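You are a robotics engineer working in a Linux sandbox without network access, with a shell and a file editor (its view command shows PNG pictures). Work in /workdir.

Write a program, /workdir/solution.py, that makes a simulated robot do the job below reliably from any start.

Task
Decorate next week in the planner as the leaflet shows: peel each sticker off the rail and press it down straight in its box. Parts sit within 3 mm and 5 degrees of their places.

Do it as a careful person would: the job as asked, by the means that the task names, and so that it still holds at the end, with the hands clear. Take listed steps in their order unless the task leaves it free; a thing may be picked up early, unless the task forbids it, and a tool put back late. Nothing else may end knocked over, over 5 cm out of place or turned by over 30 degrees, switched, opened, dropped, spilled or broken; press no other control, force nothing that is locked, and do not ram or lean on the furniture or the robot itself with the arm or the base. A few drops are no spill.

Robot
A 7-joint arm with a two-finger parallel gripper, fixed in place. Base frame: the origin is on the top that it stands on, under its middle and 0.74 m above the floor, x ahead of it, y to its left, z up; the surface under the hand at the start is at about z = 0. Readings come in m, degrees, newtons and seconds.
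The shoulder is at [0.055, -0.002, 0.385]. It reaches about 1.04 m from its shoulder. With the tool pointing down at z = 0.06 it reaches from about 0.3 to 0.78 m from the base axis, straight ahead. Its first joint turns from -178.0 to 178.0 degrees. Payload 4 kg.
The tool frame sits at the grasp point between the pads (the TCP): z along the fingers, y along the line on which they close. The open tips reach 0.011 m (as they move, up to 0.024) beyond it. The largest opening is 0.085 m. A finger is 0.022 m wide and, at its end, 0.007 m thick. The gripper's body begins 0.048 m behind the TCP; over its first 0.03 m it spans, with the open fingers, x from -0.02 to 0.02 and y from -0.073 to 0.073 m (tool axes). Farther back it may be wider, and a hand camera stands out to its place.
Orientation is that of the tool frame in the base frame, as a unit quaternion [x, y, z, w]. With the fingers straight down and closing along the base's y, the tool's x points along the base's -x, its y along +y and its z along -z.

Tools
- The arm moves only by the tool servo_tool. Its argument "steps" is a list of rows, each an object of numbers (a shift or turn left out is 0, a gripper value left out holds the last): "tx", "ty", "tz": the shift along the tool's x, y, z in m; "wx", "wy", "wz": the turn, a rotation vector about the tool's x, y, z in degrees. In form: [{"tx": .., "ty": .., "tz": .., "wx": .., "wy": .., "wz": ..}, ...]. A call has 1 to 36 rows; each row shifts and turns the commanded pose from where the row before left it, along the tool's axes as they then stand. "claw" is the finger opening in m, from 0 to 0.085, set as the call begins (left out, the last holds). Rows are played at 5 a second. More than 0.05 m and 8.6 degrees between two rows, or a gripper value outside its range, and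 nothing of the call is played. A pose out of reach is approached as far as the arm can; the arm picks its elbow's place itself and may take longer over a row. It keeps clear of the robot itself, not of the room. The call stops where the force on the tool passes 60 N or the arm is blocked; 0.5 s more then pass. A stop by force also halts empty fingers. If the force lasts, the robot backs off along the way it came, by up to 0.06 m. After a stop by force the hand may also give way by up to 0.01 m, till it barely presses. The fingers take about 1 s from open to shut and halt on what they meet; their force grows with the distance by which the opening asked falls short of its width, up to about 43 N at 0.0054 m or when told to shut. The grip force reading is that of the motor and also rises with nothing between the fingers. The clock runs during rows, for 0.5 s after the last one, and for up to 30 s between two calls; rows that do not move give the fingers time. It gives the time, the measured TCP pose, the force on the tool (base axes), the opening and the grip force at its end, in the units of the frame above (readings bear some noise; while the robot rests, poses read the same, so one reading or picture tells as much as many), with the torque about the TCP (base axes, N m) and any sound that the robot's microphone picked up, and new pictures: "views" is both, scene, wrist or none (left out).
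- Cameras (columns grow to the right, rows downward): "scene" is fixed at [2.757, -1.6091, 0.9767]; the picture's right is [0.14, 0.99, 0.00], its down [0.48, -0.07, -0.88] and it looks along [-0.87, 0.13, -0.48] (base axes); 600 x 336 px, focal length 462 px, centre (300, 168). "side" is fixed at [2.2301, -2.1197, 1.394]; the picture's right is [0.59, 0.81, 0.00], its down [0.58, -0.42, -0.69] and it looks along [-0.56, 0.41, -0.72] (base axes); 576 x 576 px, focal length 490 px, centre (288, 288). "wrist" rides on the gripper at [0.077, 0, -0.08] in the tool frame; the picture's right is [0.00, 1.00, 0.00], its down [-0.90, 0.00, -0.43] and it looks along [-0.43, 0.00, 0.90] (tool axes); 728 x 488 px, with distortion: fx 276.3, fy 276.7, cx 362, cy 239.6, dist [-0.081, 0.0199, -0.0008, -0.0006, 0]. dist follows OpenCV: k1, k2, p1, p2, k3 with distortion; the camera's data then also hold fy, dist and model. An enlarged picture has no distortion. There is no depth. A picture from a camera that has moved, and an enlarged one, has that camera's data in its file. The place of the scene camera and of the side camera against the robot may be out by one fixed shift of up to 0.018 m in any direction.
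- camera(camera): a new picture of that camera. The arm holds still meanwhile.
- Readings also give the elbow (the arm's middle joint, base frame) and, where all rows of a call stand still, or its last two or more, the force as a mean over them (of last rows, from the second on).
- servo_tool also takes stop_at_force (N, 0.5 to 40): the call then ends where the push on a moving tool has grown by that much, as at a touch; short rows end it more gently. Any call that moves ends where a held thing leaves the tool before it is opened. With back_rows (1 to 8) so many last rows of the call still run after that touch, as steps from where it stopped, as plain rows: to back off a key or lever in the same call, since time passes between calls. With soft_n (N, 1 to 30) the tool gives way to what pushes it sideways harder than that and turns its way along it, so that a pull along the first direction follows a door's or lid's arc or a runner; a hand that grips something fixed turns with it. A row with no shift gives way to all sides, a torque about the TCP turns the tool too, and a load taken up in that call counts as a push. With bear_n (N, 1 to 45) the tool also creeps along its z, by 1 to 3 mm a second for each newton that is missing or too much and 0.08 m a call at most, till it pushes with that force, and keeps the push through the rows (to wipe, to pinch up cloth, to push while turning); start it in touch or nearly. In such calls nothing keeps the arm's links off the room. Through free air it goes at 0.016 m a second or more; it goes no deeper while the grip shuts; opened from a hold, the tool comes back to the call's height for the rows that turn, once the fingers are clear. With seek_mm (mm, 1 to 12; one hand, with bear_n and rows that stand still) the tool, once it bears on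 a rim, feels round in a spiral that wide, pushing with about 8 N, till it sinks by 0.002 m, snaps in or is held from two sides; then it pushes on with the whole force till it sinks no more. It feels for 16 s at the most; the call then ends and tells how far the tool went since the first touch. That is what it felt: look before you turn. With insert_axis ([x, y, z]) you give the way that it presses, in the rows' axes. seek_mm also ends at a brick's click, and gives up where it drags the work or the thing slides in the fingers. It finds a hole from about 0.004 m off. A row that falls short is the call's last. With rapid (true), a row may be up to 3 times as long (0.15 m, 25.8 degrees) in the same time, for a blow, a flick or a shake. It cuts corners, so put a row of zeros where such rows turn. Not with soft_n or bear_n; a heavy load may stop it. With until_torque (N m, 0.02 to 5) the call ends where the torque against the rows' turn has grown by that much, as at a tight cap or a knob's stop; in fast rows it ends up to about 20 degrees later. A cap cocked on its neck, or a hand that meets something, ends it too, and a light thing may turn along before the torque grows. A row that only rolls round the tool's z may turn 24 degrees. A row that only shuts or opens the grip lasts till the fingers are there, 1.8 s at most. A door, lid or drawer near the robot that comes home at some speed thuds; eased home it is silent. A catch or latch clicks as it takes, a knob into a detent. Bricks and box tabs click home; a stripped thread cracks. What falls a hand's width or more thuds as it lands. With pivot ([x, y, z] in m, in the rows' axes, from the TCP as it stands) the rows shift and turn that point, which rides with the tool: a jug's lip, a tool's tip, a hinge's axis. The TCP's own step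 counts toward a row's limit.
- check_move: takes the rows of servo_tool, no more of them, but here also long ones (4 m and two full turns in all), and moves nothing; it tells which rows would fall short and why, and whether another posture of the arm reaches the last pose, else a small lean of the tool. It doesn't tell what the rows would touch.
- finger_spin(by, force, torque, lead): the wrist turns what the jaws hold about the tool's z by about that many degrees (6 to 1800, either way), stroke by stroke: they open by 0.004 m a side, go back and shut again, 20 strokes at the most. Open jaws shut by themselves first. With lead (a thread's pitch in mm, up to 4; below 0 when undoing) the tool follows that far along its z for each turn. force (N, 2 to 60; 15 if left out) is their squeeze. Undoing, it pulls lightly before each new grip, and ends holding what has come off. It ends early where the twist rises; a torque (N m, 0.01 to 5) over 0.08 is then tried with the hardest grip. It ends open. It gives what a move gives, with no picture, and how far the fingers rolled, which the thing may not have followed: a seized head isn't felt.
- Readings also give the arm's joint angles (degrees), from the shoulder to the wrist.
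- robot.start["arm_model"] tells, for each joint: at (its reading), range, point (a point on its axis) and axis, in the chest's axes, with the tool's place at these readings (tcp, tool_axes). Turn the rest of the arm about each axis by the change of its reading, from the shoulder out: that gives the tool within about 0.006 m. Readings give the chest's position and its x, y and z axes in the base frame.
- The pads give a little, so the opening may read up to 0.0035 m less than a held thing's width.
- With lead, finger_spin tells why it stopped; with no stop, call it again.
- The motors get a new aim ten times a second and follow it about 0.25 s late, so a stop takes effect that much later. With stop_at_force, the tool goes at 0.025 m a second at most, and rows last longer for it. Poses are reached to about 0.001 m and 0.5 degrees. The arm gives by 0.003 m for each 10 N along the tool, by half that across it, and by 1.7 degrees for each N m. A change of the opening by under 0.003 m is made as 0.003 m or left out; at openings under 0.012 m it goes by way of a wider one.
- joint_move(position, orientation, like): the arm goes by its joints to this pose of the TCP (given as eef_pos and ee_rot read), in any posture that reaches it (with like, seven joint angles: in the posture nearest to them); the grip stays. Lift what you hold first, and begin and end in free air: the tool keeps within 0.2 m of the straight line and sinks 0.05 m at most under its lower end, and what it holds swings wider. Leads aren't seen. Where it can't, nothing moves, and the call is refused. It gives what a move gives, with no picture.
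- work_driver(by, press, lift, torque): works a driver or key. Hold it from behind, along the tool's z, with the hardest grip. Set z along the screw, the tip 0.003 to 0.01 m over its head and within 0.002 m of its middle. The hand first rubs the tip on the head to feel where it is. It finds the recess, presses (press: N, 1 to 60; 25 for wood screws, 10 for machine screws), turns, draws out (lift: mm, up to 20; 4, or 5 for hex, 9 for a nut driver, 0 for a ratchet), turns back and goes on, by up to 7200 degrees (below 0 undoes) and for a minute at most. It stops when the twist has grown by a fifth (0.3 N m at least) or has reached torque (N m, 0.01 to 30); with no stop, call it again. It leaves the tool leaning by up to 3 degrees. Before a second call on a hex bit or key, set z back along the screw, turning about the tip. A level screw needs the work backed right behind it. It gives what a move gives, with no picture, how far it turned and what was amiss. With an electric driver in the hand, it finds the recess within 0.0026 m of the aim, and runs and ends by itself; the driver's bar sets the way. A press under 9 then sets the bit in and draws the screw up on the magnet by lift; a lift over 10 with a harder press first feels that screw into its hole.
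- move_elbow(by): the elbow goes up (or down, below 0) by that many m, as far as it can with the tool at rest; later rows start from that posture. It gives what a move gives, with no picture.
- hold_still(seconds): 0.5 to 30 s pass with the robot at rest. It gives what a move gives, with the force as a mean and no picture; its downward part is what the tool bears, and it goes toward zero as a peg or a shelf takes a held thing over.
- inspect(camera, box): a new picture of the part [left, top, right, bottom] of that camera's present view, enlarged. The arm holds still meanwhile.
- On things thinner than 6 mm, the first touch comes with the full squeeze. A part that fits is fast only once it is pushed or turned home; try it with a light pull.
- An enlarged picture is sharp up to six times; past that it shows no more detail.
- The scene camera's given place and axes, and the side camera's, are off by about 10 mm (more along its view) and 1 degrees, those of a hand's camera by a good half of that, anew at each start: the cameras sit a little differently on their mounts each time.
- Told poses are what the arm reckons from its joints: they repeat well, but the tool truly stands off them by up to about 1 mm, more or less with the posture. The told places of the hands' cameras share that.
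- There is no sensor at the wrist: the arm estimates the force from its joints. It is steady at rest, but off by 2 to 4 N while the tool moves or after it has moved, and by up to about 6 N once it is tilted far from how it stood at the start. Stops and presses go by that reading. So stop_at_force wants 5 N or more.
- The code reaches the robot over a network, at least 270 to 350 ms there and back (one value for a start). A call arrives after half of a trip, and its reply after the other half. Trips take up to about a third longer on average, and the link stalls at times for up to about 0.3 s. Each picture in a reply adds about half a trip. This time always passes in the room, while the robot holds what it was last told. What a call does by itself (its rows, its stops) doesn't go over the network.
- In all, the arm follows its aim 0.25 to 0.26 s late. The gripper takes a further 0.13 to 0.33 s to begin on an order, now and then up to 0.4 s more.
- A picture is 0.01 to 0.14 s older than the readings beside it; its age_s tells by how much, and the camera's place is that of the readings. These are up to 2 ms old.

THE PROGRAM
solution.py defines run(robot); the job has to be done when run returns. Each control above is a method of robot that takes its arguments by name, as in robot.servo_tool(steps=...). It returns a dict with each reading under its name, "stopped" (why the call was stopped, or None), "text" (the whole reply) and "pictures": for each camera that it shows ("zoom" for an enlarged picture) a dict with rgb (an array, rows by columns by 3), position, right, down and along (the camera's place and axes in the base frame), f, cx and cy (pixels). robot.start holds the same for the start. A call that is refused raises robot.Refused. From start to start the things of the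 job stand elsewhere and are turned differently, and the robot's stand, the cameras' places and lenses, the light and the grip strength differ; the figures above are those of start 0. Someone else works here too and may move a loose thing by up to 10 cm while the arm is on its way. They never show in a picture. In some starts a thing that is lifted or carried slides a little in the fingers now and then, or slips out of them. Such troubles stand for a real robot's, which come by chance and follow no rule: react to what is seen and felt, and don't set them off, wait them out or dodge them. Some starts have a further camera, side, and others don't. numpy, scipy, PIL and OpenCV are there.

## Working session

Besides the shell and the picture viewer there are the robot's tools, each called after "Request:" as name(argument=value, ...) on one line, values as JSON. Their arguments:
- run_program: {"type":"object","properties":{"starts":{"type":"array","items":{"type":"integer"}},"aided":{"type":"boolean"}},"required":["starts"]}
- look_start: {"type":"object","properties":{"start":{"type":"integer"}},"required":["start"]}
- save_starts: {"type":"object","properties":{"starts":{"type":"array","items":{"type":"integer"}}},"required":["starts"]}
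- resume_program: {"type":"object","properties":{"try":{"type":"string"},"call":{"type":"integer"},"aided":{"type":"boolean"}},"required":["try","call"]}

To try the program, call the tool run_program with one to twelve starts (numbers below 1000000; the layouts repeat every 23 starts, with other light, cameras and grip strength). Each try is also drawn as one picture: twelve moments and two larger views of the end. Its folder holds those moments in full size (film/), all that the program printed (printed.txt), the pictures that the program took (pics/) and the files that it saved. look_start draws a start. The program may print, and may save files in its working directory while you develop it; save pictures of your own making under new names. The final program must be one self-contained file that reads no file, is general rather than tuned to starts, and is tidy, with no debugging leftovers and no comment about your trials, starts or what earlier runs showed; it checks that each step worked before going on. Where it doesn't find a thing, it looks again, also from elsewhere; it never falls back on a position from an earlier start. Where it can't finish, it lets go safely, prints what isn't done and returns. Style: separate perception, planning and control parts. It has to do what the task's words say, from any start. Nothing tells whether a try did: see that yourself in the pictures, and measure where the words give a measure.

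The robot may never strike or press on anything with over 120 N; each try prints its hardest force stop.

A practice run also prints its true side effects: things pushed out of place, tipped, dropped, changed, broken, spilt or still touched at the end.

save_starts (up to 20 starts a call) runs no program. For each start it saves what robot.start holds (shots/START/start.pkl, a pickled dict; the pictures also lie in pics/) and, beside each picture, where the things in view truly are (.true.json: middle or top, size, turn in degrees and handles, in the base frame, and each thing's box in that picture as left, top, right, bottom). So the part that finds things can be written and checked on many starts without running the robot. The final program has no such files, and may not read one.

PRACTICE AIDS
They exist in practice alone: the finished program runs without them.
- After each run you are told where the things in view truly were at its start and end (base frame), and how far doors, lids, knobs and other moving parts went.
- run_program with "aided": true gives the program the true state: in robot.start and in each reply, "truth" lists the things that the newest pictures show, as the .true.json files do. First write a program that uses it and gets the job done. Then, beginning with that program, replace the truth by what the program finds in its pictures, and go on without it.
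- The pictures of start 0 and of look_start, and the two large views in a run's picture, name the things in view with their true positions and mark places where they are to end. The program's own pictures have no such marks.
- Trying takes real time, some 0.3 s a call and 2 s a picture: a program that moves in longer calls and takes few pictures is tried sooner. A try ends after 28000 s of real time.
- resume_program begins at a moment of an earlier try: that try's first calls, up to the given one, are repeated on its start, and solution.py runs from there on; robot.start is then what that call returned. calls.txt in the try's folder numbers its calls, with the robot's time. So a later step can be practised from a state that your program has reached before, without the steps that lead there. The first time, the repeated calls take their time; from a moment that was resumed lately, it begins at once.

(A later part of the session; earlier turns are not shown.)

```bash
cd /workdir; cat src/d_search.py; diff src/d_search.py tmp/src_ctx3/d_search.py
```

```text
def tone(rgb, pitch=None):
    """Log brightness and two log colour ratios: a change of light or colour cast only adds to them."""
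    r, g, b = np.moveaxis(np.log(np.asarray(rgb, np.float32) + 12), -1, 0)
    return np.stack([(r + g + b) / 7.5, r - g, b - (r + g) / 2], -1)


def ink(rgb, pitch):
    """How much darker each pixel is than the paper around it, up to the darkness of a printed line."""
    grey = rgb.mean(-1)
    size = 2 * round(0.004 / pitch) + 1
    paper = cv2.morphologyEx(grey, cv2.MORPH_CLOSE, np.ones((size, size), np.uint8))
    return cv2.GaussianBlur(np.minimum(1 - grey / (paper + 1), 0.35), (0, 0), 1.0)[..., None]


def whiteness(rgb, pitch):
    return np.log(rgb.min(-1, keepdims=True) + 12)


class Pattern:
    """The expected look of a flat thing, to be searched for in a view."""

    HIDDEN = -1.0  # the score of a place of which the view shows too little

    def __init__(self, rgb, mask, pitch, describe):
        self.pitch, self.describe = pitch, describe
        self.features = describe(rgb.astype(np.float32), pitch)
        self.mask = mask.astype(np.float32)
        self.half = (np.array(mask.shape[::-1]) - 1) / 2 * pitch

    def scores(self, rgb, shown, least_share):
        """Normalised correlation at every offset, over the pixels that the view shows."""
        def slide(a, b):
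            return cv2.matchTemplate(a, b, cv2.TM_CCORR)

        shown = shown.astype(np.float32)
        count = np.maximum(slide(shown, self.mask), 1)
        product = power = own_power = 0
        for seen, own in zip(np.moveaxis(self.describe(rgb, self.pitch), -1, 0), np.moveaxis(self.features, -1, 0)):
            seen, own = seen - seen.mean(), own - own.mean()
            seen_sum, own_sum = slide(seen * shown, self.mask), slide(shown, own * self.mask)
            product = product + slide(seen * shown, own * self.mask) - seen_sum * own_sum / count
            power = power + slide(seen * seen * shown, self.mask) - seen_sum ** 2 / count
            own_power = own_power + slide(shown, own * own * self.mask) - own_sum ** 2 / count
        share = count / self.mask.sum()
        score = product / np.sqrt(np.maximum(power, 0.1 * own_power).clip(1e-6) * own_power.clip(1e-6))
        return np.where(share >= least_share, score * share ** 0.2, self.HIDDEN)

    def find(self, view, planes, reach, least_share=0.5):
        """The best (score, frame) within a reach (x, y) of the origins of the given planes."""
        grid = plane_grid(self.half[0] + reach[0], self.half[1] + reach[1], self.pitch)
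        best = (self.HIDDEN, planes[0])
        for plane in planes:
            scores = self.scores(*view.read(apply(plane, grid)), least_share)
            row, column = np.unravel_index(np.argmax(scores), scores.shape)
            if scores[row, column] > best[0]:
                x, y = column - (scores.shape[1] - 1) / 2, (scores.shape[0] - 1) / 2 - row
                best = (float(scores[row, column]), plane @ shift(x * self.pitch, y * self.pitch))
        return best


def turned(pose, yaws):
    return [pose @ turn("z", yaw) for yaw in yaws]


class Print:
    """The printed lines of the planner's pages."""

    PITCH, HALF = 0.0001, (0.2, 0.12)
    PAPER, LINE, BAND = (220, 220, 220), (105, 110, 120), (85, 100, 150)

    def __init__(self):
        columns, rows = (2 * round(half / self.PITCH) + 1 for half in self.HALF)
        sheet = np.full((rows, columns, 3), self.PAPER, np.uint8)
        for box in BOXES:
            w, h = box.outline
            cv2.rectangle(sheet, self._pixel(box.x - w, box.y + h), self._pixel(box.x + w, box.y - h), self.LINE, 4)
            if box.size == TALL:
                cv2.rectangle(sheet, self._pixel(box.x - w, box.y + h + 0.0023),
                              self._pixel(box.x + w, box.y + h + 0.0007), self.BAND, -1)
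        self.levels = [sheet]
        for _ in range(5):
            self.levels.append(cv2.pyrDown(self.levels[-1]))

    def _pixel(self, x, y):
        return round((x + self.HALF[0]) / self.PITCH), round((self.HALF[1] - y) / self.PITCH)

    def read(self, points, blur):
        """Colours at a 2D array of page points, as blurred as pixels of that size show them."""
        index = int(np.clip(round(np.log2(blur / self.PITCH)), 0, len(self.levels) - 1))
        uv = (points[..., :2] * (1, -1) + self.HALF) / (self.PITCH * 2 ** index)
        return cv2.remap(self.levels[index], uv.astype(np.float32), None, cv2.INTER_LINEAR,
                         borderMode=cv2.BORDER_REPLICATE).astype(np.float32)


PRINT = Print()


def on_pages(points):
    x, y = np.abs(points[..., 0]), np.abs(points[..., 1])
    return (x > SPIRAL_HALF_WIDTH) & (x < PAGES_HALF[0]) & (y < PAGES_HALF[1])


def covered(points, boxes, margin):
    hidden = np.zeros(points.shape[:-1], bool)
    for box in boxes:
        hidden |= box.covers(points, margin)
    return hidden


def mat_pattern(pitch, half_length, filled=()):
    """White pages between two ends of a green mat, but for the boxes that hold a sticker."""
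    grid = plane_grid(half_length, PAGES_HALF[1] - 0.01, pitch)
    rgb = np.where(on_pages(grid)[..., None], (200, 203, 206), (50, 85, 75))
    return Pattern(cv2.GaussianBlur(rgb.astype(np.float32), (0, 0), 0.8), ~covered(grid, filled, 0.005), pitch, tone)


def grid_pattern(filled, pitch=0.0015):
    """The boxes of the pages, but for those that hold a sticker."""
    grid = plane_grid(PAGES_HALF[0], PAGES_HALF[1], pitch)
    x, y = np.abs(grid[..., 0]), grid[..., 1]
    mask = (x > 0.022) & (x < 0.18) & (y > -0.108) & (y < 0.092)
    return Pattern(PRINT.read(grid, pitch), mask & ~covered(grid, filled, 0.003), pitch, ink)


@dataclass
class LineMarks:
    """Where a view shows printed lines: rays from the camera, and the lines that they should meet."""
    told: np.ndarray
    rays: np.ndarray
    points: np.ndarray
    normals: np.ndarray
    spread: np.ndarray

    def misses(self, page, mount_error):
        camera = inverse(page) @ self.told @ mount_error
        directions = self.rays @ camera[:3, :3].T
        hits = camera[:3, 3] - directions * (camera[2, 3] / directions[:, 2])[:, None]
        return ((hits - self.points) * self.normals).sum(1)

    def both_ways(self):
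        """How many marks there are on the scarcer of the two line directions."""
        upright = int((np.abs(self.normals[:, 0]) > 0.5).sum())
        return min(upright, len(self.normals) - upright)


def line_probes():
    """Middles and normals of short pieces of the boxes' left, right and upper lines."""
    probes = set()
    for box in BOXES:
        w, h = box.outline
        for side, share in itertools.product((-1, 1), (-0.45, 0.45)):
            x = np.clip(box.x + side * (w + 0.00085), 0.005 - PAGES_HALF[0], PAGES_HALF[0] - 0.005)
            probes.add((round(x, 5), round(box.y + share * h, 4), 1, 0))
        for x in np.arange(-w + 0.01, w, 0.0195):
            probes.add((round(box.x + x, 4), round(box.y + h, 4), 0, 1))
            if box.size != TALL:
                probes.add((round(box.x + x, 4), round(box.y - h, 4), 0, 1))
    probes = np.array(sorted(probes))
    zeros = np.zeros((len(probes), 1))
    return np.hstack([probes[:, :2], zeros]), np.hstack([probes[:, 2:], zeros])


def mark_lines(view, page, filled, reach):
    """Find each printed line within a reach of where the page's frame puts it."""
    step, half_width = 0.0002, 18
    points, normals = line_probes()
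    slack = round(reach / step)
    across = np.arange(-half_width - slack, half_width + slack + 1) * step
    tangents = normals[:, [1, 0, 2]]
    spots = (points[:, None, None] + normals[:, None, None] * across[None, None, :, None]
             + tangents[:, None, None] * np.linspace(-0.006, 0.006, 9)[None, :, None, None])
    flat = spots.reshape(-1, len(across), 3)
    colours, shown = view.read(apply(page, flat))
    shown = (shown & ~covered(flat, filled, 0.0003)).reshape(len(points), -1).all(1)
    profiles = np.log(colours.mean(-1) + 5).reshape(spots.shape[:3]).mean(1)
    slope = np.linspace(-1, 1, 2 * half_width + 1)
    slope /= np.linalg.norm(slope)

    def detrend(rows):
        rows = rows - rows.mean(-1, keepdims=True)
        return rows - (rows @ slope)[..., None] * slope

    kept, offsets, spread = [], [], []
    for i in np.flatnonzero(shown):
        pixel = view.pixel_size(apply(page, points[i]))
        own = PRINT.read(spots[i, 4:5], pixel * 0.7).mean(-1)
        own = detrend(np.log(cv2.GaussianBlur(own, (0, 0), 0.4 * pixel / step)[0, slack:len(across) - slack] + 5))
        windows = detrend(np.lib.stride_tricks.sliding_window_view(profiles[i], len(own)))
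        gains = windows @ own / (own @ own)
        scores = gains * np.linalg.norm(own) / (np.linalg.norm(windows, axis=1) + 1e-6)
        k = int(np.argmax(np.where((gains > 0.3) & (gains < 2.5), scores * np.minimum(gains, 1), -1)))
        if 0 < k < len(scores) - 1 and scores[k] > 0.8 and 0.3 < gains[k] < 2.5:
            kept.append(i)
            offsets.append((peak_of(gains, k) - slack) * step)
            spread.append(0.0001 + 0.15 * pixel)
    found = apply(inverse(view.pose) @ page, points[kept] + normals[kept] * np.array(offsets)[:, None])
    return LineMarks(view.told, found, points[kept], normals[kept], np.array(spread))


def peak_of(values, index):
    """The place, finer than one sample, of the peak at or beside an index."""
    index = int(np.clip(index - 1 + np.argmax(values[index - 1:index + 2]), 1, len(values) - 2))
    before, middle, after = values[index - 1:index + 2]
    return index + float(np.clip((after - before) / (2 * max(2 * middle - before - after, 1e-9)), -1, 1))


def fit_page(view, page, filled, reaches=(0.004, 0.0015)):
    """The page's frame as this view shows it and the marks used, or (None, None) with too few lines."""
    marks = None
    for reach in reaches:
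        marks = mark_lines(view, page, filled, reach)
        if marks.both_ways() < 2 or len(marks.rays) < 8:
            return None, None

        def misfit(values):
            misses = marks.misses(page @ nudge(values), view.mount.error) / marks.spread
            return np.r_[misses, values[2:5] / (0.001, 0.003, 0.003)]

        fit = least_squares(misfit, np.zeros(6), loss="soft_l1", x_scale=0.001)
        page = page @ nudge(fit.x)
    return (page, marks) if np.median(np.abs(fit.fun[:-3])) < 2 else (None, None)
17,20d16
< def whiteness(rgb, pitch):
<     return np.log(rgb.min(-1, keepdims=True) + 12)
< 
< 
112,114c108,110
< def mat_pattern(pitch, half_length, filled=()):
<     """White pages between two ends of a green mat, but for the boxes that hold a sticker."""
<     grid = plane_grid(half_length, PAGES_HALF[1] - 0.01, pitch)
---
> def mat_pattern(pitch):
>     """White pages between two ends of a green mat."""
>     grid = plane_grid(MAT_HALF_LENGTH - 0.03, PAGES_HALF[1] - 0.01, pitch)
116c112
<     return Pattern(cv2.GaussianBlur(rgb.astype(np.float32), (0, 0), 0.8), ~covered(grid, filled, 0.005), pitch, tone)
---
>     return Pattern(cv2.GaussianBlur(rgb.astype(np.float32), (0, 0), 0.8), np.ones(grid.shape[:2]), pitch, tone)
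```

```bash
cd /workdir; cat src/e_find.py src/f_arm.py
```

```text
def guess_planner(view, around, reach):
    """(score, frame) of the likeliest planner on its mat; the frame may be half a turn out."""
    return mat_pattern(0.012).find(view, turned(shift(*around, PAGE_HEIGHT), range(0, 180, 6)), (reach, reach), 0.4)


def find_planner(view, guess, filled, reach=0.05, yaws=range(-6, 7)):
    """The planner's frame near a guess, with the marks that show it, or (None, None)."""
    score, page = grid_pattern(filled).find(view, turned(guess, yaws), (reach, reach), 0.2)
    return fit_page(view, page, filled) if score > 0.55 else (None, None)


def spot_planner(view, around, filled):
    """The planner's frame wherever a view from above shows it, or None."""
    _, guess = guess_planner(view, around, 0.36)
    return find_planner(view, guess, filled, 0.05, [*range(-8, 9), *range(172, 189)])[0]


def calibrate(all_marks, page):
    """The mount's error and the planner's frame that best explain several views, and the misfit in metres."""
    def unpack(values):
        own = [nudge(part) for part in values[10:].reshape(-1, 6)]
        return nudge(values[:6]), level(*values[6:10]), own

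    def misfit(values):
        error, planner, own = unpack(values)
        misses = [marks.misses(planner @ drift, error) / marks.spread for marks, drift in zip(all_marks, own)]
        drifts = values[10:].reshape(-1, 6) / ([0.0004] * 3 + [0.001] * 3)
        priors = [values[:6] / ([0.005] * 3 + [0.01] * 3), [(values[8] - PAGE_HEIGHT) / 0.0006], drifts.ravel()]
        return np.concatenate(misses + priors)

    start = np.r_[np.zeros(6), page[:2, 3], PAGE_HEIGHT, yaw_of(page), np.zeros(6 * len(all_marks))]
    scale = np.where(np.arange(len(start)) == 9, 0.1, 0.001)
    fit = least_squares(misfit, least_squares(misfit, start, x_scale=scale).x, x_scale=scale, loss="soft_l1")
    return fit.x[:6], unpack(fit.x)[1], float(np.abs(fit.x[10:].reshape(-1, 6)[:, :3]).max())


LOOK_PITCH, LOOK_WHITE = 0.00025, 200.0


def read_face(view, place, size, white):
    """A sticker's face in the view, scaled so that the given white reads as LOOK_WHITE."""
    rgb, shown = view.read(apply(place, plane_grid(size[0] / 2, size[1] / 2, LOOK_PITCH)))
    return rgb * (LOOK_WHITE / white), bool(shown.all())


def rail_white(view, place, rail):
    """The colour of the bare rail behind a sticker."""
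    x = (inverse(rail) @ place)[0, 3]
    rgb, _ = view.read(apply(rail @ shift(x, RAIL_DEPTH - 0.006), plane_grid(0.015, 0.001, 0.001)))
    return np.maximum(np.median(rgb, (0, 1)), 1)


def fit_outline(view, guess, size, reach):
    """The frame near a guess at which a rectangle of this size lies best on colour edges."""
    def best(planes, reach, pitch):
        w, h = round(size[0] / 2 / pitch), round(size[1] / 2 / pitch)
        upright, across = np.zeros((2, 2 * h + 1, 2 * w + 1), np.float32)
        upright[:, [0, -1]], across[[0, -1]] = 1, 1
        grid, found = plane_grid(size[0] / 2 + reach, size[1] / 2 + reach, pitch), []
        for plane in planes:
            rgb, shown = view.read(apply(plane, grid))
            rise, run = (np.sqrt(np.linalg.norm(part, axis=-1)) * shown
                         for part in np.gradient(cv2.GaussianBlur(tone(rgb), (0, 0), 1.0), axis=(0, 1)))
            scores = (cv2.matchTemplate(run.astype(np.float32), upright, cv2.TM_CCORR)
                      + cv2.matchTemplate(rise.astype(np.float32), across, cv2.TM_CCORR))
            row, column = np.unravel_index(np.argmax(scores), scores.shape)
            x, y = column - (scores.shape[1] - 1) / 2, (scores.shape[0] - 1) / 2 - row
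            found.append((scores[row, column], plane @ shift(x * pitch, y * pitch)))
        return max(found, key=lambda item: item[0])[1]

    rough = best(turned(guess, np.arange(-6, 6.1, 1.5)), reach, 0.0005)
    return best(turned(rough, np.arange(-1.2, 1.3, 0.3)), 0.001, 0.0002)


def find_stickers(view, page):
    """The stickers on the part of the rail that the view shows."""
    rail = page @ RAIL_FROM_PLANNER
    strip = plane_grid(RAIL_HALF_LENGTH - 0.005, 0.002, 0.001)
    xs = strip[0, :, 0]
    front, front_shown = view.read(apply(rail @ shift(0, 0.010), strip))
    back, back_shown = view.read(apply(rail @ shift(0, RAIL_DEPTH - 0.006), strip))
    shown = (front_shown & back_shown & view.read(apply(rail @ shift(0, -0.022), strip))[1]).all(0)
    bare = cv2.blur(tone(back), (15, 5)).mean(0)
    taken = (np.linalg.norm(tone(front) - bare, axis=-1).mean(0) > 0.14) & shown
    taken = cv2.morphologyEx(np.pad(taken, 9).astype(np.uint8), cv2.MORPH_CLOSE, np.ones(9, np.uint8)).ravel()
    stickers = []
    for first, last in np.flatnonzero(np.diff(taken)).reshape(-1, 2) - 8:
        size = min((TALL, WIDE), key=lambda size: abs(size[0] - (last - first) * 0.001))
        if abs(size[0] - (last - first) * 0.001) > 0.009 or not shown[max(first - 3, 0):last + 3].all():
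            continue
        place = fit_outline(view, rail @ shift(xs[first:last].mean(), 0.003), size, 0.006)
        look, whole = read_face(view, place, size, rail_white(view, place, rail))
        if whole:
            stickers.append(Sticker(size, inverse(page) @ place, look))
    return stickers


def find_on_rail(view, page, sticker):
    """The sticker's frame and face near its known place on the rail, or (None, None)."""
    place = fit_outline(view, page @ sticker.place, sticker.size, 0.006)
    look, whole = read_face(view, place, sticker.size, rail_white(view, place, page @ RAIL_FROM_PLANNER))
    return (place, look) if whole and colour_gap(look, sticker.look) < 0.2 else (None, None)


def face_pattern(view, place, sticker, part=None, coarseness=1):
    """A sticker on white as the view would show it at a place; part(points) tells what to go by."""
    margin = 16
    rgb = np.pad(sticker.look, ((margin, margin), (margin, margin), (0, 0)), constant_values=LOOK_WHITE)
    blur = 0.5 * max(view.pixel_size(place[:3, 3]) / LOOK_PITCH, coarseness)
    rgb = cv2.GaussianBlur(rgb.astype(np.float32), (0, 0), blur)[::coarseness, ::coarseness]
    points = plane_grid(*(np.divide(sticker.size, 2) + margin * LOOK_PITCH), LOOK_PITCH)[::coarseness, ::coarseness]
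    return Pattern(rgb, np.ones(points.shape[:2]) if part is None else part(points), coarseness * LOOK_PITCH, tone)


def is_on_rail(view, place, sticker):
    """Whether what the fingers leave in sight of a sticker agrees with its sitting at this place."""
    def over_white(points):
        return (np.abs(points[..., :2]) < np.divide(sticker.size, 2)).all(-1) | (points[..., 1] > 0)

    score, _ = face_pattern(view, place, sticker, over_white, 4).find(view, [place], (0.003, 0.003), 0.1)
    return score > 0.35 or score == Pattern.HIDDEN


def offset_in_box(view, page, filled, sticker, part=None):
    """The frame of a sticker on the page against its box, or None if it is not seen there."""
    fitted, _ = fit_page(view, page, filled + [sticker.box])
    seen = box = (page if fitted is None else fitted) @ sticker.box.place
    for coarseness, yaws, reach in ((4, range(-12, 13, 2), 0.012), (1, np.arange(-2, 2.1, 0.4), 0.0015)):
        pattern = face_pattern(view, box, sticker, part, coarseness)
        score, seen = pattern.find(view, turned(seen, yaws), (reach, reach), 0.3)
    return inverse(box) @ seen if score > 0.5 else None


def colour_gap(a, b):
    """How unlike two faces are in colour and in coarse design."""
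    def coarse(look):
        return tone(cv2.resize(look[8:-8, 8:-8], (3, 3), interpolation=cv2.INTER_AREA))

    return float(np.linalg.norm(coarse(a) - coarse(b), axis=-1).mean())


def leaflet_pattern(pitch):
    """The pictured planner's mauve cover around its two white pages."""
    fine = plane_grid(0.205, 0.135, pitch)
    points = fine / LEAFLET_SCALE
    x, y = np.abs(points[..., 0]), np.abs(points[..., 1])
    rgb = np.full(fine.shape, (178, 178, 172), np.float32)
    rgb[(x < 0.1915) & (y < 0.12)] = (160, 122, 138)
    rgb[(x > 0.009) & (x < PAGES_HALF[0]) & (y < PAGES_HALF[1])] = (180, 186, 194)
    mask = (x < 0.022) | (x > 0.185) | (y > 0.107) | (points[..., 1] > 0.09)
    return Pattern(cv2.GaussianBlur(rgb, (0, 0), 0.6), mask, pitch, tone)


def find_leaflet(view, page):
    """The frame of the leaflet behind the rail, or None."""
    def leaning(foot, yaws, depths):
        return [foot @ turn("z", yaw) @ shift(0, depth) @ turn("x", LEAFLET_LEAN) for yaw in yaws for depth in depths]

    face = level(*apply(page, (0, 0.38, 0))[:2], 0, yaw_of(page))
    stages = [(0.007, np.arange(-40, 41, 8), np.arange(-0.2, 0.23, 0.025), (0.3, 0.014)),
              (0.004, np.arange(-9, 10, 3), np.arange(-0.032, 0.033, 0.008), (0.024, 0.008)),
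              (0.002, np.arange(-2, 3), np.arange(-0.008, 0.009, 0.004), (0.008, 0.004))]
    for pitch, yaws, depths, reach in stages:
        foot = level(*face[:2, 3], LEAFLET_MIDDLE_HEIGHT, yaw_of(face))
        score, face = leaflet_pattern(pitch).find(view, leaning(foot, yaws, depths), reach, 0.55)
    return face if score > 0.6 else None


def read_leaflet(view, face):
    """The faces that the leaflet shows, by box, or None if the view misses part of it."""
    face = face @ np.diag([LEAFLET_SCALE, LEAFLET_SCALE, 1, 1])
    looks = {}
    for box in BOXES:
        looks[box], whole = read_face(view, face @ box.place, box.size, LOOK_WHITE)
        if not whole:
            return None
    means = {box: look[16:-16, 16:-16].mean((0, 1)) for box, look in looks.items()}
    usual = tone(np.median(list(means.values()), 0))
    empty = [box for box in BOXES if np.linalg.norm(tone(means[box]) - usual) < 0.2]
    if not empty:
        return None
    pictured = {}
    for box in BOXES:
        if box not in empty:
            nearest = sorted(empty, key=lambda other: np.hypot(other.x - box.x, other.y - box.y))[:3]
            pictured[box] = looks[box] * (LOOK_WHITE / np.mean([means[other] for other in nearest], 0))
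    return pictured


def assign_boxes(stickers, pictured):
    """Give each sticker the box in which the leaflet shows it; return the boxes left without one."""
    boxes = list(pictured)
    gaps = np.array([[colour_gap(sticker.look, pictured[box]) if sticker.size == box.size else 9.0 for box in boxes]
                     for sticker in stickers]).reshape(len(stickers), len(boxes))
    for sticker in stickers:
        sticker.box = None
    for i, j in zip(*linear_sum_assignment(gaps)):
        if gaps[i, j] < 0.5:
            stickers[i].box = boxes[j]
    return [box for box in boxes if all(sticker.box != box for sticker in stickers)]


# ======================================================================================================
# Planning
# ======================================================================================================

class ArmModel:
    """The arm's kinematics. Postures are in degrees."""

    def __init__(self, start):
        model, axes = start["arm_model"], np.array(start["chest axes"]).T
        self.home = np.array(model["at"], float)
        self.limits = np.array(model["range"], float)
        self.points = np.array(model["point"]) @ axes.T + start["chest position"]
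        self.axes = np.array(model["axis"]) @ axes.T
        self.axes /= np.linalg.norm(self.axes, axis=1)[:, None]
        self.tool = frame(Rotation.from_quat(start["ee_rot"]).as_matrix(), start["eef_pos"])
        self.shoulder, elbow, wrist = self.points[[1, 3, 5]]
        self.upper_arm, self.forearm = np.linalg.norm(elbow - self.shoulder), np.linalg.norm(wrist - elbow)
        self.wrist_in_tool = apply(inverse(self.tool), wrist)

    def forward(self, posture):
        """The tool's frame, and a point on each joint's axis with its direction."""
        steps = Rotation.from_rotvec(self.axes * (posture - self.home)[:, None], degrees=True).as_matrix()
        rotation, origin, points, axes = np.eye(3), np.zeros(3), np.zeros((7, 3)), np.zeros((7, 3))
        for i, step in enumerate(steps):
            points[i], axes[i] = rotation @ self.points[i] + origin, rotation @ self.axes[i]
            rotation = rotation @ step
            origin = points[i] - rotation @ self.points[i]
        return frame(rotation, origin) @ self.tool, points, axes

    def solve(self, goal, posture):
        """The posture near the given one that reaches a goal, whatever the joints' ranges; or None."""
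        for _ in range(40):
            tool, points, axes = self.forward(posture)
            error = np.r_[goal[:3, 3] - tool[:3, 3], 0.3 * Rotation.from_matrix(goal[:3, :3] @ tool[:3, :3].T).as_rotvec()]
            if np.linalg.norm(error) < 5e-4:
                return posture
            jacobian = np.vstack([np.cross(axes, tool[:3, 3] - points).T, 0.3 * axes.T])
            step = jacobian.T @ np.linalg.solve(jacobian @ jacobian.T + 1e-4 * np.eye(6), error)
            posture = posture + np.degrees(step * min(1, 0.5 / np.abs(step).max()))
        return None

    def elbow_bend(self, goal):
        a, b = self.upper_arm, self.forearm
        span = np.linalg.norm(apply(goal, self.wrist_in_tool) - self.shoulder)
        return float(np.degrees(np.arccos(np.clip((span * span - a * a - b * b) / (2 * a * b), -1, 1))))

    def reach_strain(self, goal):
        """The strain that a pose puts on the elbow, however the other joints stand."""
        bend = self.elbow_bend(goal)
        return max(0.0, (40 - bend) / 22, (bend - self.limits[3, 1] + 20) / 16)

    def postures(self, goal):
        """The two postures with the elbow up that reach a goal, one for each way of the wrist."""
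        if self.reach_strain(goal) > 1:
            return []
        wrist = apply(goal, self.wrist_in_tool) - self.shoulder
        a, b, c = self.upper_arm, self.forearm, np.linalg.norm(wrist)
        lean = np.arccos(wrist[2] / c) - np.arccos((a * a + c * c - b * b) / (2 * a * c))
        posture = np.array([np.degrees(np.arctan2(wrist[1], wrist[0])), np.degrees(lean), 0, self.elbow_bend(goal), 0, 0, 0])
        for _ in range(2):  # aim the tool by the wrist's three joints
            tool, _, axes = self.forward(posture)
            along, across = np.sign(axes[6] @ tool[:3, 2]) * goal[:3, 2], np.cross(axes[5], axes[4])
            posture[4] += np.degrees(np.arctan2(along @ np.cross(axes[4], across), along @ across))
            posture[5] = np.degrees(np.arccos(np.clip(along @ axes[4], -1, 1)))
            tool, _, axes = self.forward(posture)
            posture[6] += np.degrees(np.arctan2(np.cross(tool[:3, 0], goal[:3, 0]) @ axes[6], tool[:3, 0] @ goal[:3, 0]))
        posture = self.solve(goal, posture)
        if posture is None:
            return []
        flipped = posture * (1, 1, 1, 1, 1, -1, 1) + (0, 0, 0, 0, 180, 0, 180)
        return [(way + 180) % 360 - 180 for way in (posture, flipped)]

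    def strain(self, posture):
        """0 for an easy posture, 1 for one that is as near to a joint's end as is wise."""
        room = np.minimum(posture - self.limits[:, 0], self.limits[:, 1] - posture).min()
        return max(0.0, (20 - room) / 16, (40 - posture[3]) / 22, 0.3 * (1 - abs(posture[5]) / 20))


class Room:
    """What the arm must keep clear of, as boxes."""

    # Spheres (x, y, z, radius) in the tool frame around the gripper's body, the wrist and the camera.
    BULK = np.array([(0, 0, -0.11, 0.045), (0, 0, -0.15, 0.048), (0, 0, -0.2, 0.052), (0, 0, -0.26, 0.055),
                     (0.075, -0.03, -0.095, 0.025), (0.075, 0.03, -0.095, 0.025), (0.06, 0, -0.14, 0.045)])
    LEAFLET_TOP = 0.28

    def __init__(self, model, page=None, stickers=()):
        self.model = model
        base = shift(*(model.shoulder - (0.06, 0, 0.385)))
        spans = [(base, (-0.1, -0.135, 0), (0.135, 0.22, 0.11)),  # the robot's stand
                 (base, (-0.08, 0.13, 0), (-0.01, 0.2, 1.5)),  # the post on it
                 (base, (-1, -2, 0), (-0.16, 2, 2))]  # the wall behind it
        if page is None:
            spans.append((np.eye(4), (-2, -2, -1), (2, 2, self.LEAFLET_TOP)))
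        else:
            rail = page @ RAIL_FROM_PLANNER
            spans += [(page, (-2, -2, -1), (2, 2, -0.004)),
                      (page, (-SPIRAL_HALF_WIDTH, -0.115, -1), (SPIRAL_HALF_WIDTH, 0.115, 0.01)),
                      (page, (-0.009, -0.115, -1), (0.009, 0.115, SPIRAL_RISE)),
                      (rail, (-RAIL_HALF_LENGTH, 0, -1), (RAIL_HALF_LENGTH, RAIL_DEPTH, 0)),
                      (rail, (-0.36, RAIL_DEPTH + 0.035, -1), (0.36, 0.5, self.LEAFLET_TOP - rail[2, 3])),
                      (rail, (-2, 0.36, -1), (2, 2, 2))]  # the wall behind the leaflet
            spans += [(page @ sticker.place, (-sticker.size[0] / 2, -sticker.size[1] / 2, -0.002),
                       (sticker.size[0] / 2, sticker.size[1] / 2, 0.002)) for sticker in stickers]
        self.frames = np.array([inverse(pose @ shift(*np.add(low, high) / 2)) for pose, low, high in spans])
        self.halves = np.array([np.subtract(high, low) / 2 for _, low, high in spans])
        self.fingers = {}

    def _distance(self, points):
        local = np.einsum("bij,pj->bpi", self.frames[:, :3, :3], points) + self.frames[:, None, :3, 3]
        beyond = np.abs(local) - self.halves[:, None]
        return (np.linalg.norm(np.maximum(beyond, 0), axis=-1) + np.minimum(beyond.max(-1), 0)).min(0)

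    def gap(self, posture, opening=0.0):
        """The least distance between the arm and the room, or between the hand and the arm."""
        if opening not in self.fingers:
            self.fingers[opening] = np.vstack([np.linspace(block[:4], block[4:], 7).reshape(-1, 3)
                                               for block in gripper_blocks(opening)])
        tool, joints, _ = self.model.forward(posture)
        hand = apply(tool, np.vstack([self.fingers[opening], self.BULK[:, :3]]))
        radii = np.r_[np.zeros(len(self.fingers[opening])), self.BULK[:, 3]]
        forearm = np.linspace(joints[3], joints[5], 5)
        trunk = np.vstack([np.linspace(joints[1] - (0, 0, 0.28), joints[1], 6), np.linspace(joints[1], joints[3], 7)])
        own = np.linalg.norm(hand[:, None] - trunk, axis=-1).min(1) - radii - 0.07
        return float(min((self._distance(hand) - radii).min(), self._distance(forearm).min() - 0.06, own.min()))

    def rate(self, posture, legs, limit=1.0):
        """The greatest strain along straight moves through (goal, opening) legs; infinite if they fail."""
        worst, pose = self.model.strain(posture), self.model.forward(posture)[0]
        for goal, opening in legs:
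            for pose in subdivide(pose, [goal], 0.06, 15):
                posture = self.model.solve(pose, posture)
                if posture is None or self.gap(posture, opening) < 0.001:
                    return np.inf
                worst = max(worst, self.model.strain(posture))
                if worst > limit:
                    return np.inf
        return worst

    def route(self, start, goal):
        """Postures through which the joints can go from one posture to another in free air, or None."""
        def raised(posture, share):
            return posture + share * (np.array([0, 10, 0, 75, 0, 0, 0]) - posture) * (0, 1, 1, 1, 0, 0, 0)

        def sweep(a, b):
            return np.linspace(a, b, 2 + int(np.abs(b - a).max() / 5))

        least = min(0.04, self.gap(start) - 0.004, self.gap(goal) - 0.004)
        for share in (0, 0.2, 0.4, 0.7, 1.0):
            stops = [start, raised(start, share), raised(goal, share), goal] if share else [start, goal]
            if all(self.gap(posture) > least for a, b in zip(stops, stops[1:]) for posture in sweep(a, b)):
                return [posture for a, b in zip(stops, stops[1:])
                        for posture in np.linspace(a, b, 2 + int(np.abs(b - a)[:6].max() / 60))[1:]]
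        return None
```

```bash
cd /workdir; cat src/g_plan.py src/h_hand.py
```

```text
# The wrist camera's place in the tool frame, and a direction from it in which nothing hides the view.
CAMERA_IN_TOOL = np.array([0.077, 0.0, -0.08])
CLEAR_SIGHT = np.array([-0.14, 0.0, 0.99])


def sighting(rotation, point, distance):
    """The tool pose of this orientation from which the camera sees a point at that distance."""
    return frame(rotation, np.asarray(point) - rotation @ (CAMERA_IN_TOOL + CLEAR_SIGHT * distance))


def plan_view(room, posture, point, distance, direction, across=None):
    """A posture near the given one from which the camera sees a point, as near as can be to a wished
    direction of sight and with the picture's long side along a wished axis; or None."""
    options = []
    for tilt, swing, roll in itertools.product((0, 15, 30, 45, 60), range(0, 360, 30), range(0, 360, 20)):
        if tilt == 0 and swing:
            continue
        rotation = (turn("z", swing) @ turn("y", 180 - tilt) @ turn("z", roll))[:3, :3]
        pose = sighting(rotation, point, distance)
        if room.model.reach_strain(pose) < 1:
            off_sight = np.degrees(np.arccos(np.clip(rotation @ CLEAR_SIGHT @ direction, -1, 1)))
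            off_axis = 0 if across is None else np.degrees(np.arccos(min(abs(rotation[:, 1] @ across), 1)))
            options.append(((off_sight + 0.7 * off_axis) / 40, pose))
    best = (np.inf, None)
    for cost, pose in sorted(options, key=lambda option: option[0]):
        if cost > best[0]:
            break
        for candidate in room.model.postures(pose):
            strain = room.model.strain(candidate)
            total = cost + strain + np.abs(candidate - posture).max() / 400
            if strain < 1 and total < best[0] and room.gap(candidate) > 0.03:
                best = (total, candidate)
    return best[1]


def bending_path(tilt, pieces, piece, lowest):
    """Where the held end of a strip must go, against its far edge, for that edge to rest on a surface
    without sliding while the end comes down at a fixed tilt: (along, up) from first touch to lowest."""
    tilt = np.radians(tilt)
    slopes = np.full(pieces, 0.9 * tilt)
    top = pieces * piece * np.sin(tilt)
    path = [(-pieces * piece * np.cos(tilt), top)]
    for height in lowest + (top - lowest) * (1 - np.linspace(0, 1, 11)[1:] ** 1.5):
        slopes = minimize(lambda s: np.sum(np.diff(np.r_[tilt, s]) ** 2), slopes, bounds=[(0, tilt)] * pieces, method="SLSQP",
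                          constraints={"type": "eq", "fun": lambda s, h=height: np.sin(s).sum() - h / piece}).x
        path.append((-piece * np.cos(slopes).sum(), height))
    return path


class Hold:
    """A way to pinch a sticker by one end and to roll it off the rail and onto the page.

    The sticker is taken as a strip that runs along y from the held end and bends in stiff pieces.
    heading: the strip's turn against the sticker; skew: the fingers' turn against the strip, in its plane;
    side: on which side of the fingers the camera is.
    """

    OPENING, PARTING = 0.025, 0.013  # of the fingers: to take the sticker, and to let it go
    REST = 0.0008  # the height of the first bend over the page while the sticker's place is checked

    def __init__(self, size, heading, skew, side):
        self.strip, self.skew = turn("z", heading), skew
        self.width, self.length = size if size == TALL else size[::-1]
        self.pieces = 3 if size == TALL else 4
        self.piece = self.length / self.pieces
        self.bend = self.piece - self.length / 2
        along = np.array([np.sin(np.radians(skew)), np.cos(np.radians(skew)), 0])
        across = side * np.array([along[1], -along[0], 0])
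        pad = (np.linspace(-1, 1, 45)[:, None, None] * PAD_HALF_WIDTH * across
               - np.linspace(0, 0.035, 71)[:, None] * along).reshape(-1, 3)
        if size == TALL:  # the pinched patch is centred on the end piece
            y = self.bend - 0.004 - pad[:, 1].max()
            x = -pad[pad[:, 1] + y > -self.length / 2, 0].mean()
        else:  # it lies on the part of the end piece that stands out over the rail's edge
            front = -np.sign(heading)
            x = front * (0.005 - (front * pad[:, 0]).min())
            y = self.bend - 0.005 - pad[np.abs(pad[:, 0] + x) < self.width / 2, 1].max()
        self.grip = frame(np.column_stack([across, np.cross(along, across), along]), (x, y, 0) - TIP_REACH * along)

    def pose(self, place, tilt, along=0.0, up=0.0):
        """The tool pose with the held piece tilted about the first bend, and that bend shifted from its flat place."""
        return place @ self.strip @ shift(0, self.bend + along, up) @ turn("x", -tilt) @ shift(0, -self.bend) @ self.grip

    def rolling(self, place, tilt, lowest):
        """Tool poses that roll the sticker onto a surface, from the first touch of its far edge."""
        free = self.length - self.piece
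        return [self.pose(place, tilt, free + along, up) for along, up in bending_path(tilt, self.pieces - 1, self.piece, lowest)]

    def hanging(self, place, tilt, height):
        """The tool pose with the straight sticker's far edge that high over its place."""
        free, angle = self.length - self.piece, np.radians(tilt)
        return self.pose(place, tilt, free * (1 - np.cos(angle)), free * np.sin(angle) + height)

    def before(self, place, tilt):
        """The tool pose in front of the rail from which the open fingers slide over the sticker's end."""
        return shift(*(place[:3, :3] @ (0, -0.025, 0))) @ self.pose(place, tilt)

    def lying(self, points):
        """Which points of the sticker's frame lie on the page, clear of the fingers, while the end is held."""
        return apply(inverse(self.strip), points)[..., 1] > self.bend + 0.3 * self.piece

    def dab_points(self):
        """Two points on each piece in the sticker's frame, from the far edge to the held end."""
        return [apply(self.strip, (side * (-1) ** i * self.width / 4, self.length / 2 - (i + 0.5) * self.piece, 0))
                for i in range(self.pieces) for side in (-1, 1)]


@dataclass
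class Plan:
    hold: Hold
    pick_tilt: float
    lay_tilt: float
    end_tilt: float
    posture: np.ndarray = None  # at the first pose of the legs

    def laying(self, place):
        """Tool poses that roll the sticker into a place and leave its held end standing."""
        hold = self.hold
        return ([hold.hanging(place, self.lay_tilt, 0.006)] + hold.rolling(place, self.lay_tilt, hold.REST)
                + [hold.pose(place, tilt, 0, hold.REST) for tilt in np.linspace(self.lay_tilt, self.end_tilt, 5)[1:]])

    def leaving(self, place):
        """Tool poses that draw the parted fingers off the sticker's end, and then up."""
        return [self.hold.pose(place, self.end_tilt, -0.02, up) for up in (0.002, 0.06)]

    def legs(self, source, target):
        """The main tool poses from the rail, or with no source from the air, to the page, each with the fingers' opening."""
        hold, legs = self.hold, []
        if source is not None:
            before = hold.before(source, self.pick_tilt)
            legs += [(pose, hold.OPENING) for pose in (shift(z=0.05) @ before, before, hold.pose(source, self.pick_tilt))]
            legs += [(hold.hanging(source, self.pick_tilt, 0.025), 0.0)]
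        legs += [(pose, 0.0) for pose in (hold.hanging(target, self.lay_tilt, 0.08),
                                          hold.pose(target, self.lay_tilt, 0, hold.REST), hold.pose(target, self.end_tilt))]
        return legs + [(pose, hold.PARTING) for pose in self.leaving(target)]


def holds_for(size, tried=()):
    """(cost, hold) for the ways to pinch a sticker of this size; the plainer and the less tried, the cheaper."""
    if size == TALL:
        holds = [(skew / 120, Hold(size, 0, side * skew, side))
                 for skew in (0, 8, 15, 19, 23, 30, 38, 45, 50, 55, 60) for side in (1, -1)]
    else:
        holds = [(abs(skew - 8) / 120, Hold(size, 90 * end, end * skew, side))
                 for skew in (4, 8, 14, 22, 32, 44) for end in (1, -1) for side in (1, -1)]
    return [(cost + 0.3 * sum(np.allclose(hold.grip, other.grip) for other in tried), hold) for cost, hold in holds]


def plans_for(size, holds):
    """(cost, plan) for the ways to carry a sticker with these (cost, hold)s."""
    if size == TALL:
        picks = [(0.0, 35), (0.15, 45), (0.15, 26), (0.4, 55)]
        lays = [(0.0, 65, 88), (0.2, 74, 88), (0.3, 65, 78)]
    else:
        picks = [(0.0, 35), (0.15, 45), (0.1, 26), (0.25, 18)]
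        lays = [(0.0, 65, 88), (0.1, 65, 76), (0.2, 60, 66), (0.3, 54, 58), (0.45, 50, 50), (0.25, 74, 88), (0.4, 80, 88)]
    return [(a + b + c, Plan(hold, pick, lay, end)) for (a, hold), (b, pick), (c, lay, end) in itertools.product(holds, picks, lays)]


def plan_sticker(room, posture, source, target, plans):
    """The plan with which the arm can best bring a sticker from the rail to its box, or None."""
    options = []
    for cost, plan in plans:
        legs = plan.legs(source, target)
        strain = max(room.model.reach_strain(goal) for goal, _ in legs)
        if strain < 1:
            options.append((cost + strain, cost, plan, legs))
    best = (np.inf, None)
    for least, cost, plan, legs in sorted(options, key=lambda option: option[0]):
        if least > best[0] - 0.05:
            break
        for candidate in room.model.postures(legs[0][0]):
            known = cost + np.abs(candidate - posture).max() / 2000
            total = known + room.rate(candidate, legs, min(1.0, best[0] - known))
            if total < best[0]:
                best, plan.posture = (total, plan), candidate
    return best[1]


def dab_pose(rotation, point):
    """The tool pose of this orientation with the lowest part of the shut fingertips on a point."""
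    corners = np.array([(x, y, TIP_REACH) for x in (-PAD_HALF_WIDTH, PAD_HALF_WIDTH) for y in (-0.0065, 0.0065)]) @ rotation.T
    weights = np.exp((corners[:, 2].min() - corners[:, 2]) / 0.001)
    return frame(rotation, point - weights @ corners / weights.sum())


def plan_dabs(room, posture, hold, place):
    """A posture from which the camera sees a lying sticker and the shut fingers can go on to press it down,
    as upright as can be; or None."""
    outward = np.cross(place[:3, 3] - room.model.shoulder, (0, 0, 1))
    outward /= np.linalg.norm(outward)
    best = (np.inf, None)
    for lean, spin in itertools.product((0, 10, -10, 20, 30, 40), (0, 180)):
        if abs(lean) / 40 > best[0]:
            break
        rotation = (nudge(np.r_[0, 0, 0, outward * np.radians(lean)]) @ place @ hold.strip @ turn("z", spin) @ turn("x", 180))[:3, :3]
        dabs = [dab_pose(rotation, point) for point in apply(place, hold.dab_points())]
        legs = [(pose, 0.0) for pose in [shift(z=0.02) @ dabs[0]] + dabs]
        for candidate in room.model.postures(sighting(rotation, place[:3, 3], 0.17)):
            cost = abs(lean) / 40 + np.abs(candidate - posture).max() / 1000 + room.rate(candidate, legs)
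            if cost < best[0]:
                best = (cost, candidate)
    return best[1]


# ======================================================================================================
# Control
# ======================================================================================================

class Trouble(Exception):
    """A step has not worked."""


class Hand:
    """The arm with its gripper and camera, commanded by tool poses."""

    ROWS_PER_CALL = 36

    def __init__(self, robot):
        self.robot, self.reading = robot, robot.start
        self.model, self.mount = ArmModel(robot.start), Mount()
        self.aim = self.pose

    @property
    def pose(self):
        return frame(Rotation.from_quat(self.reading["ee_rot"]).as_matrix(), self.reading["eef_pos"])

    @property
    def posture(self):
        return np.array(self.reading["joint angles"], float)

    @property
    def opening(self):
        return float(self.reading["finger_gap"])

    @property
    def holds(self):
        """Whether the shut fingers have a sticker between them."""
        return 0.0002 <= self.opening < 0.003

    def _play(self, poses, **options):
        """Play one row per pose; return whether force or a blockage has stopped the arm."""
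        rows = []
        for start, end in zip([self.aim] + poses, poses):
            step = inverse(start) @ end
            values = np.r_[step[:3, 3], Rotation.from_matrix(step[:3, :3]).as_rotvec(degrees=True)]
            rows.append(dict(zip(("tx", "ty", "tz", "wx", "wy", "wz"), values.tolist())))
        self.reading = self.robot.servo_tool(steps=rows, **options)
        stop = self.reading["stopped"]
        self.aim = self.pose if stop else poses[-1]
        return bool(stop) and "left the tool" not in stop

    def _is_at(self, goal):
        distance, angle = apart(self.pose, goal)
        return distance < 0.003 and angle < 2

    def move(self, goals, step=0.03, **options):
        """Go through tool poses along straight lines."""
        poses, setbacks = subdivide(self.aim, goals, step, 7), 0
        while poses:
            part = poses[:self.ROWS_PER_CALL]
            if self._play(part, **options):
                raise Trouble("something is in the hand's way")
            if self._is_at(part[-1]):
                poses = poses[len(part):]
                continue
            setbacks += 1
            if setbacks > 3:
                raise Trouble("the arm does not reach a pose")
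            nearest = np.argmin([np.dot(apart(self.pose, pose), (1, 0.002)) for pose in part])
            poses = subdivide(self.aim, poses[min(nearest + 1, len(part) - 1):], step, 7)

    def rise(self, height):
        """Go straight up to a height, or as far toward it as the arm reaches."""
        climb = height - self.pose[2, 3]
        if climb > 0:
            self._play(subdivide(self.aim, [shift(z=climb) @ self.pose], 0.02, 7))

    def travel(self, room, posture):
        """Go through free air to a posture."""
        route = room.route(self.posture, posture)
        if route is None:
            raise Trouble("there is no free way for the arm")
        for stop in route:
            goal = self.model.forward(stop)[0]
            self.reading = self.robot.joint_move(position=goal[:3, 3].tolist(), like=stop.tolist(),
                                                 orientation=Rotation.from_matrix(goal[:3, :3]).as_quat().tolist())
            self.aim = goal if self._is_at(goal) else self.pose
            if self.reading["stopped"] and "left the tool" not in self.reading["stopped"]:
                raise Trouble("something is in the arm's way")

    def grip(self, opening):
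        self.reading = self.robot.servo_tool(steps=[{"tx": 0.0}] * 3, claw=opening)

    def press(self, contact, force):
        """Push straight down until the force is felt at the height of the contact pose."""
        for _ in range(3):
            felt = self._play(subdivide(self.aim, [shift(z=-0.016) @ contact], 0.002, 7), stop_at_force=force)
            if not felt:
                break
            if self.pose[2, 3] < contact[2, 3] + 0.002:
                return
        raise Trouble("the page is not felt where it should be")

    def look(self, point=None, span=0.0):
        """A new view from the wrist camera; with a point, an enlarged one of the span around it."""
        picture = self.robot.camera(camera="wrist")["pictures"]["wrist"]
        view = View(picture, self.mount, self.pose, self.opening)
        if point is None:
            return view
        middle, half = view.pixels(np.asarray(point)), span / 2 / view.pixel_size(point)
        box = np.clip([middle - half, middle + half], 0, view.rgb.shape[1::-1]).astype(int).ravel().tolist()
        return View(self.robot.inspect(camera="wrist", box=box)["pictures"]["zoom"], self.mount, self.pose, self.opening)
```

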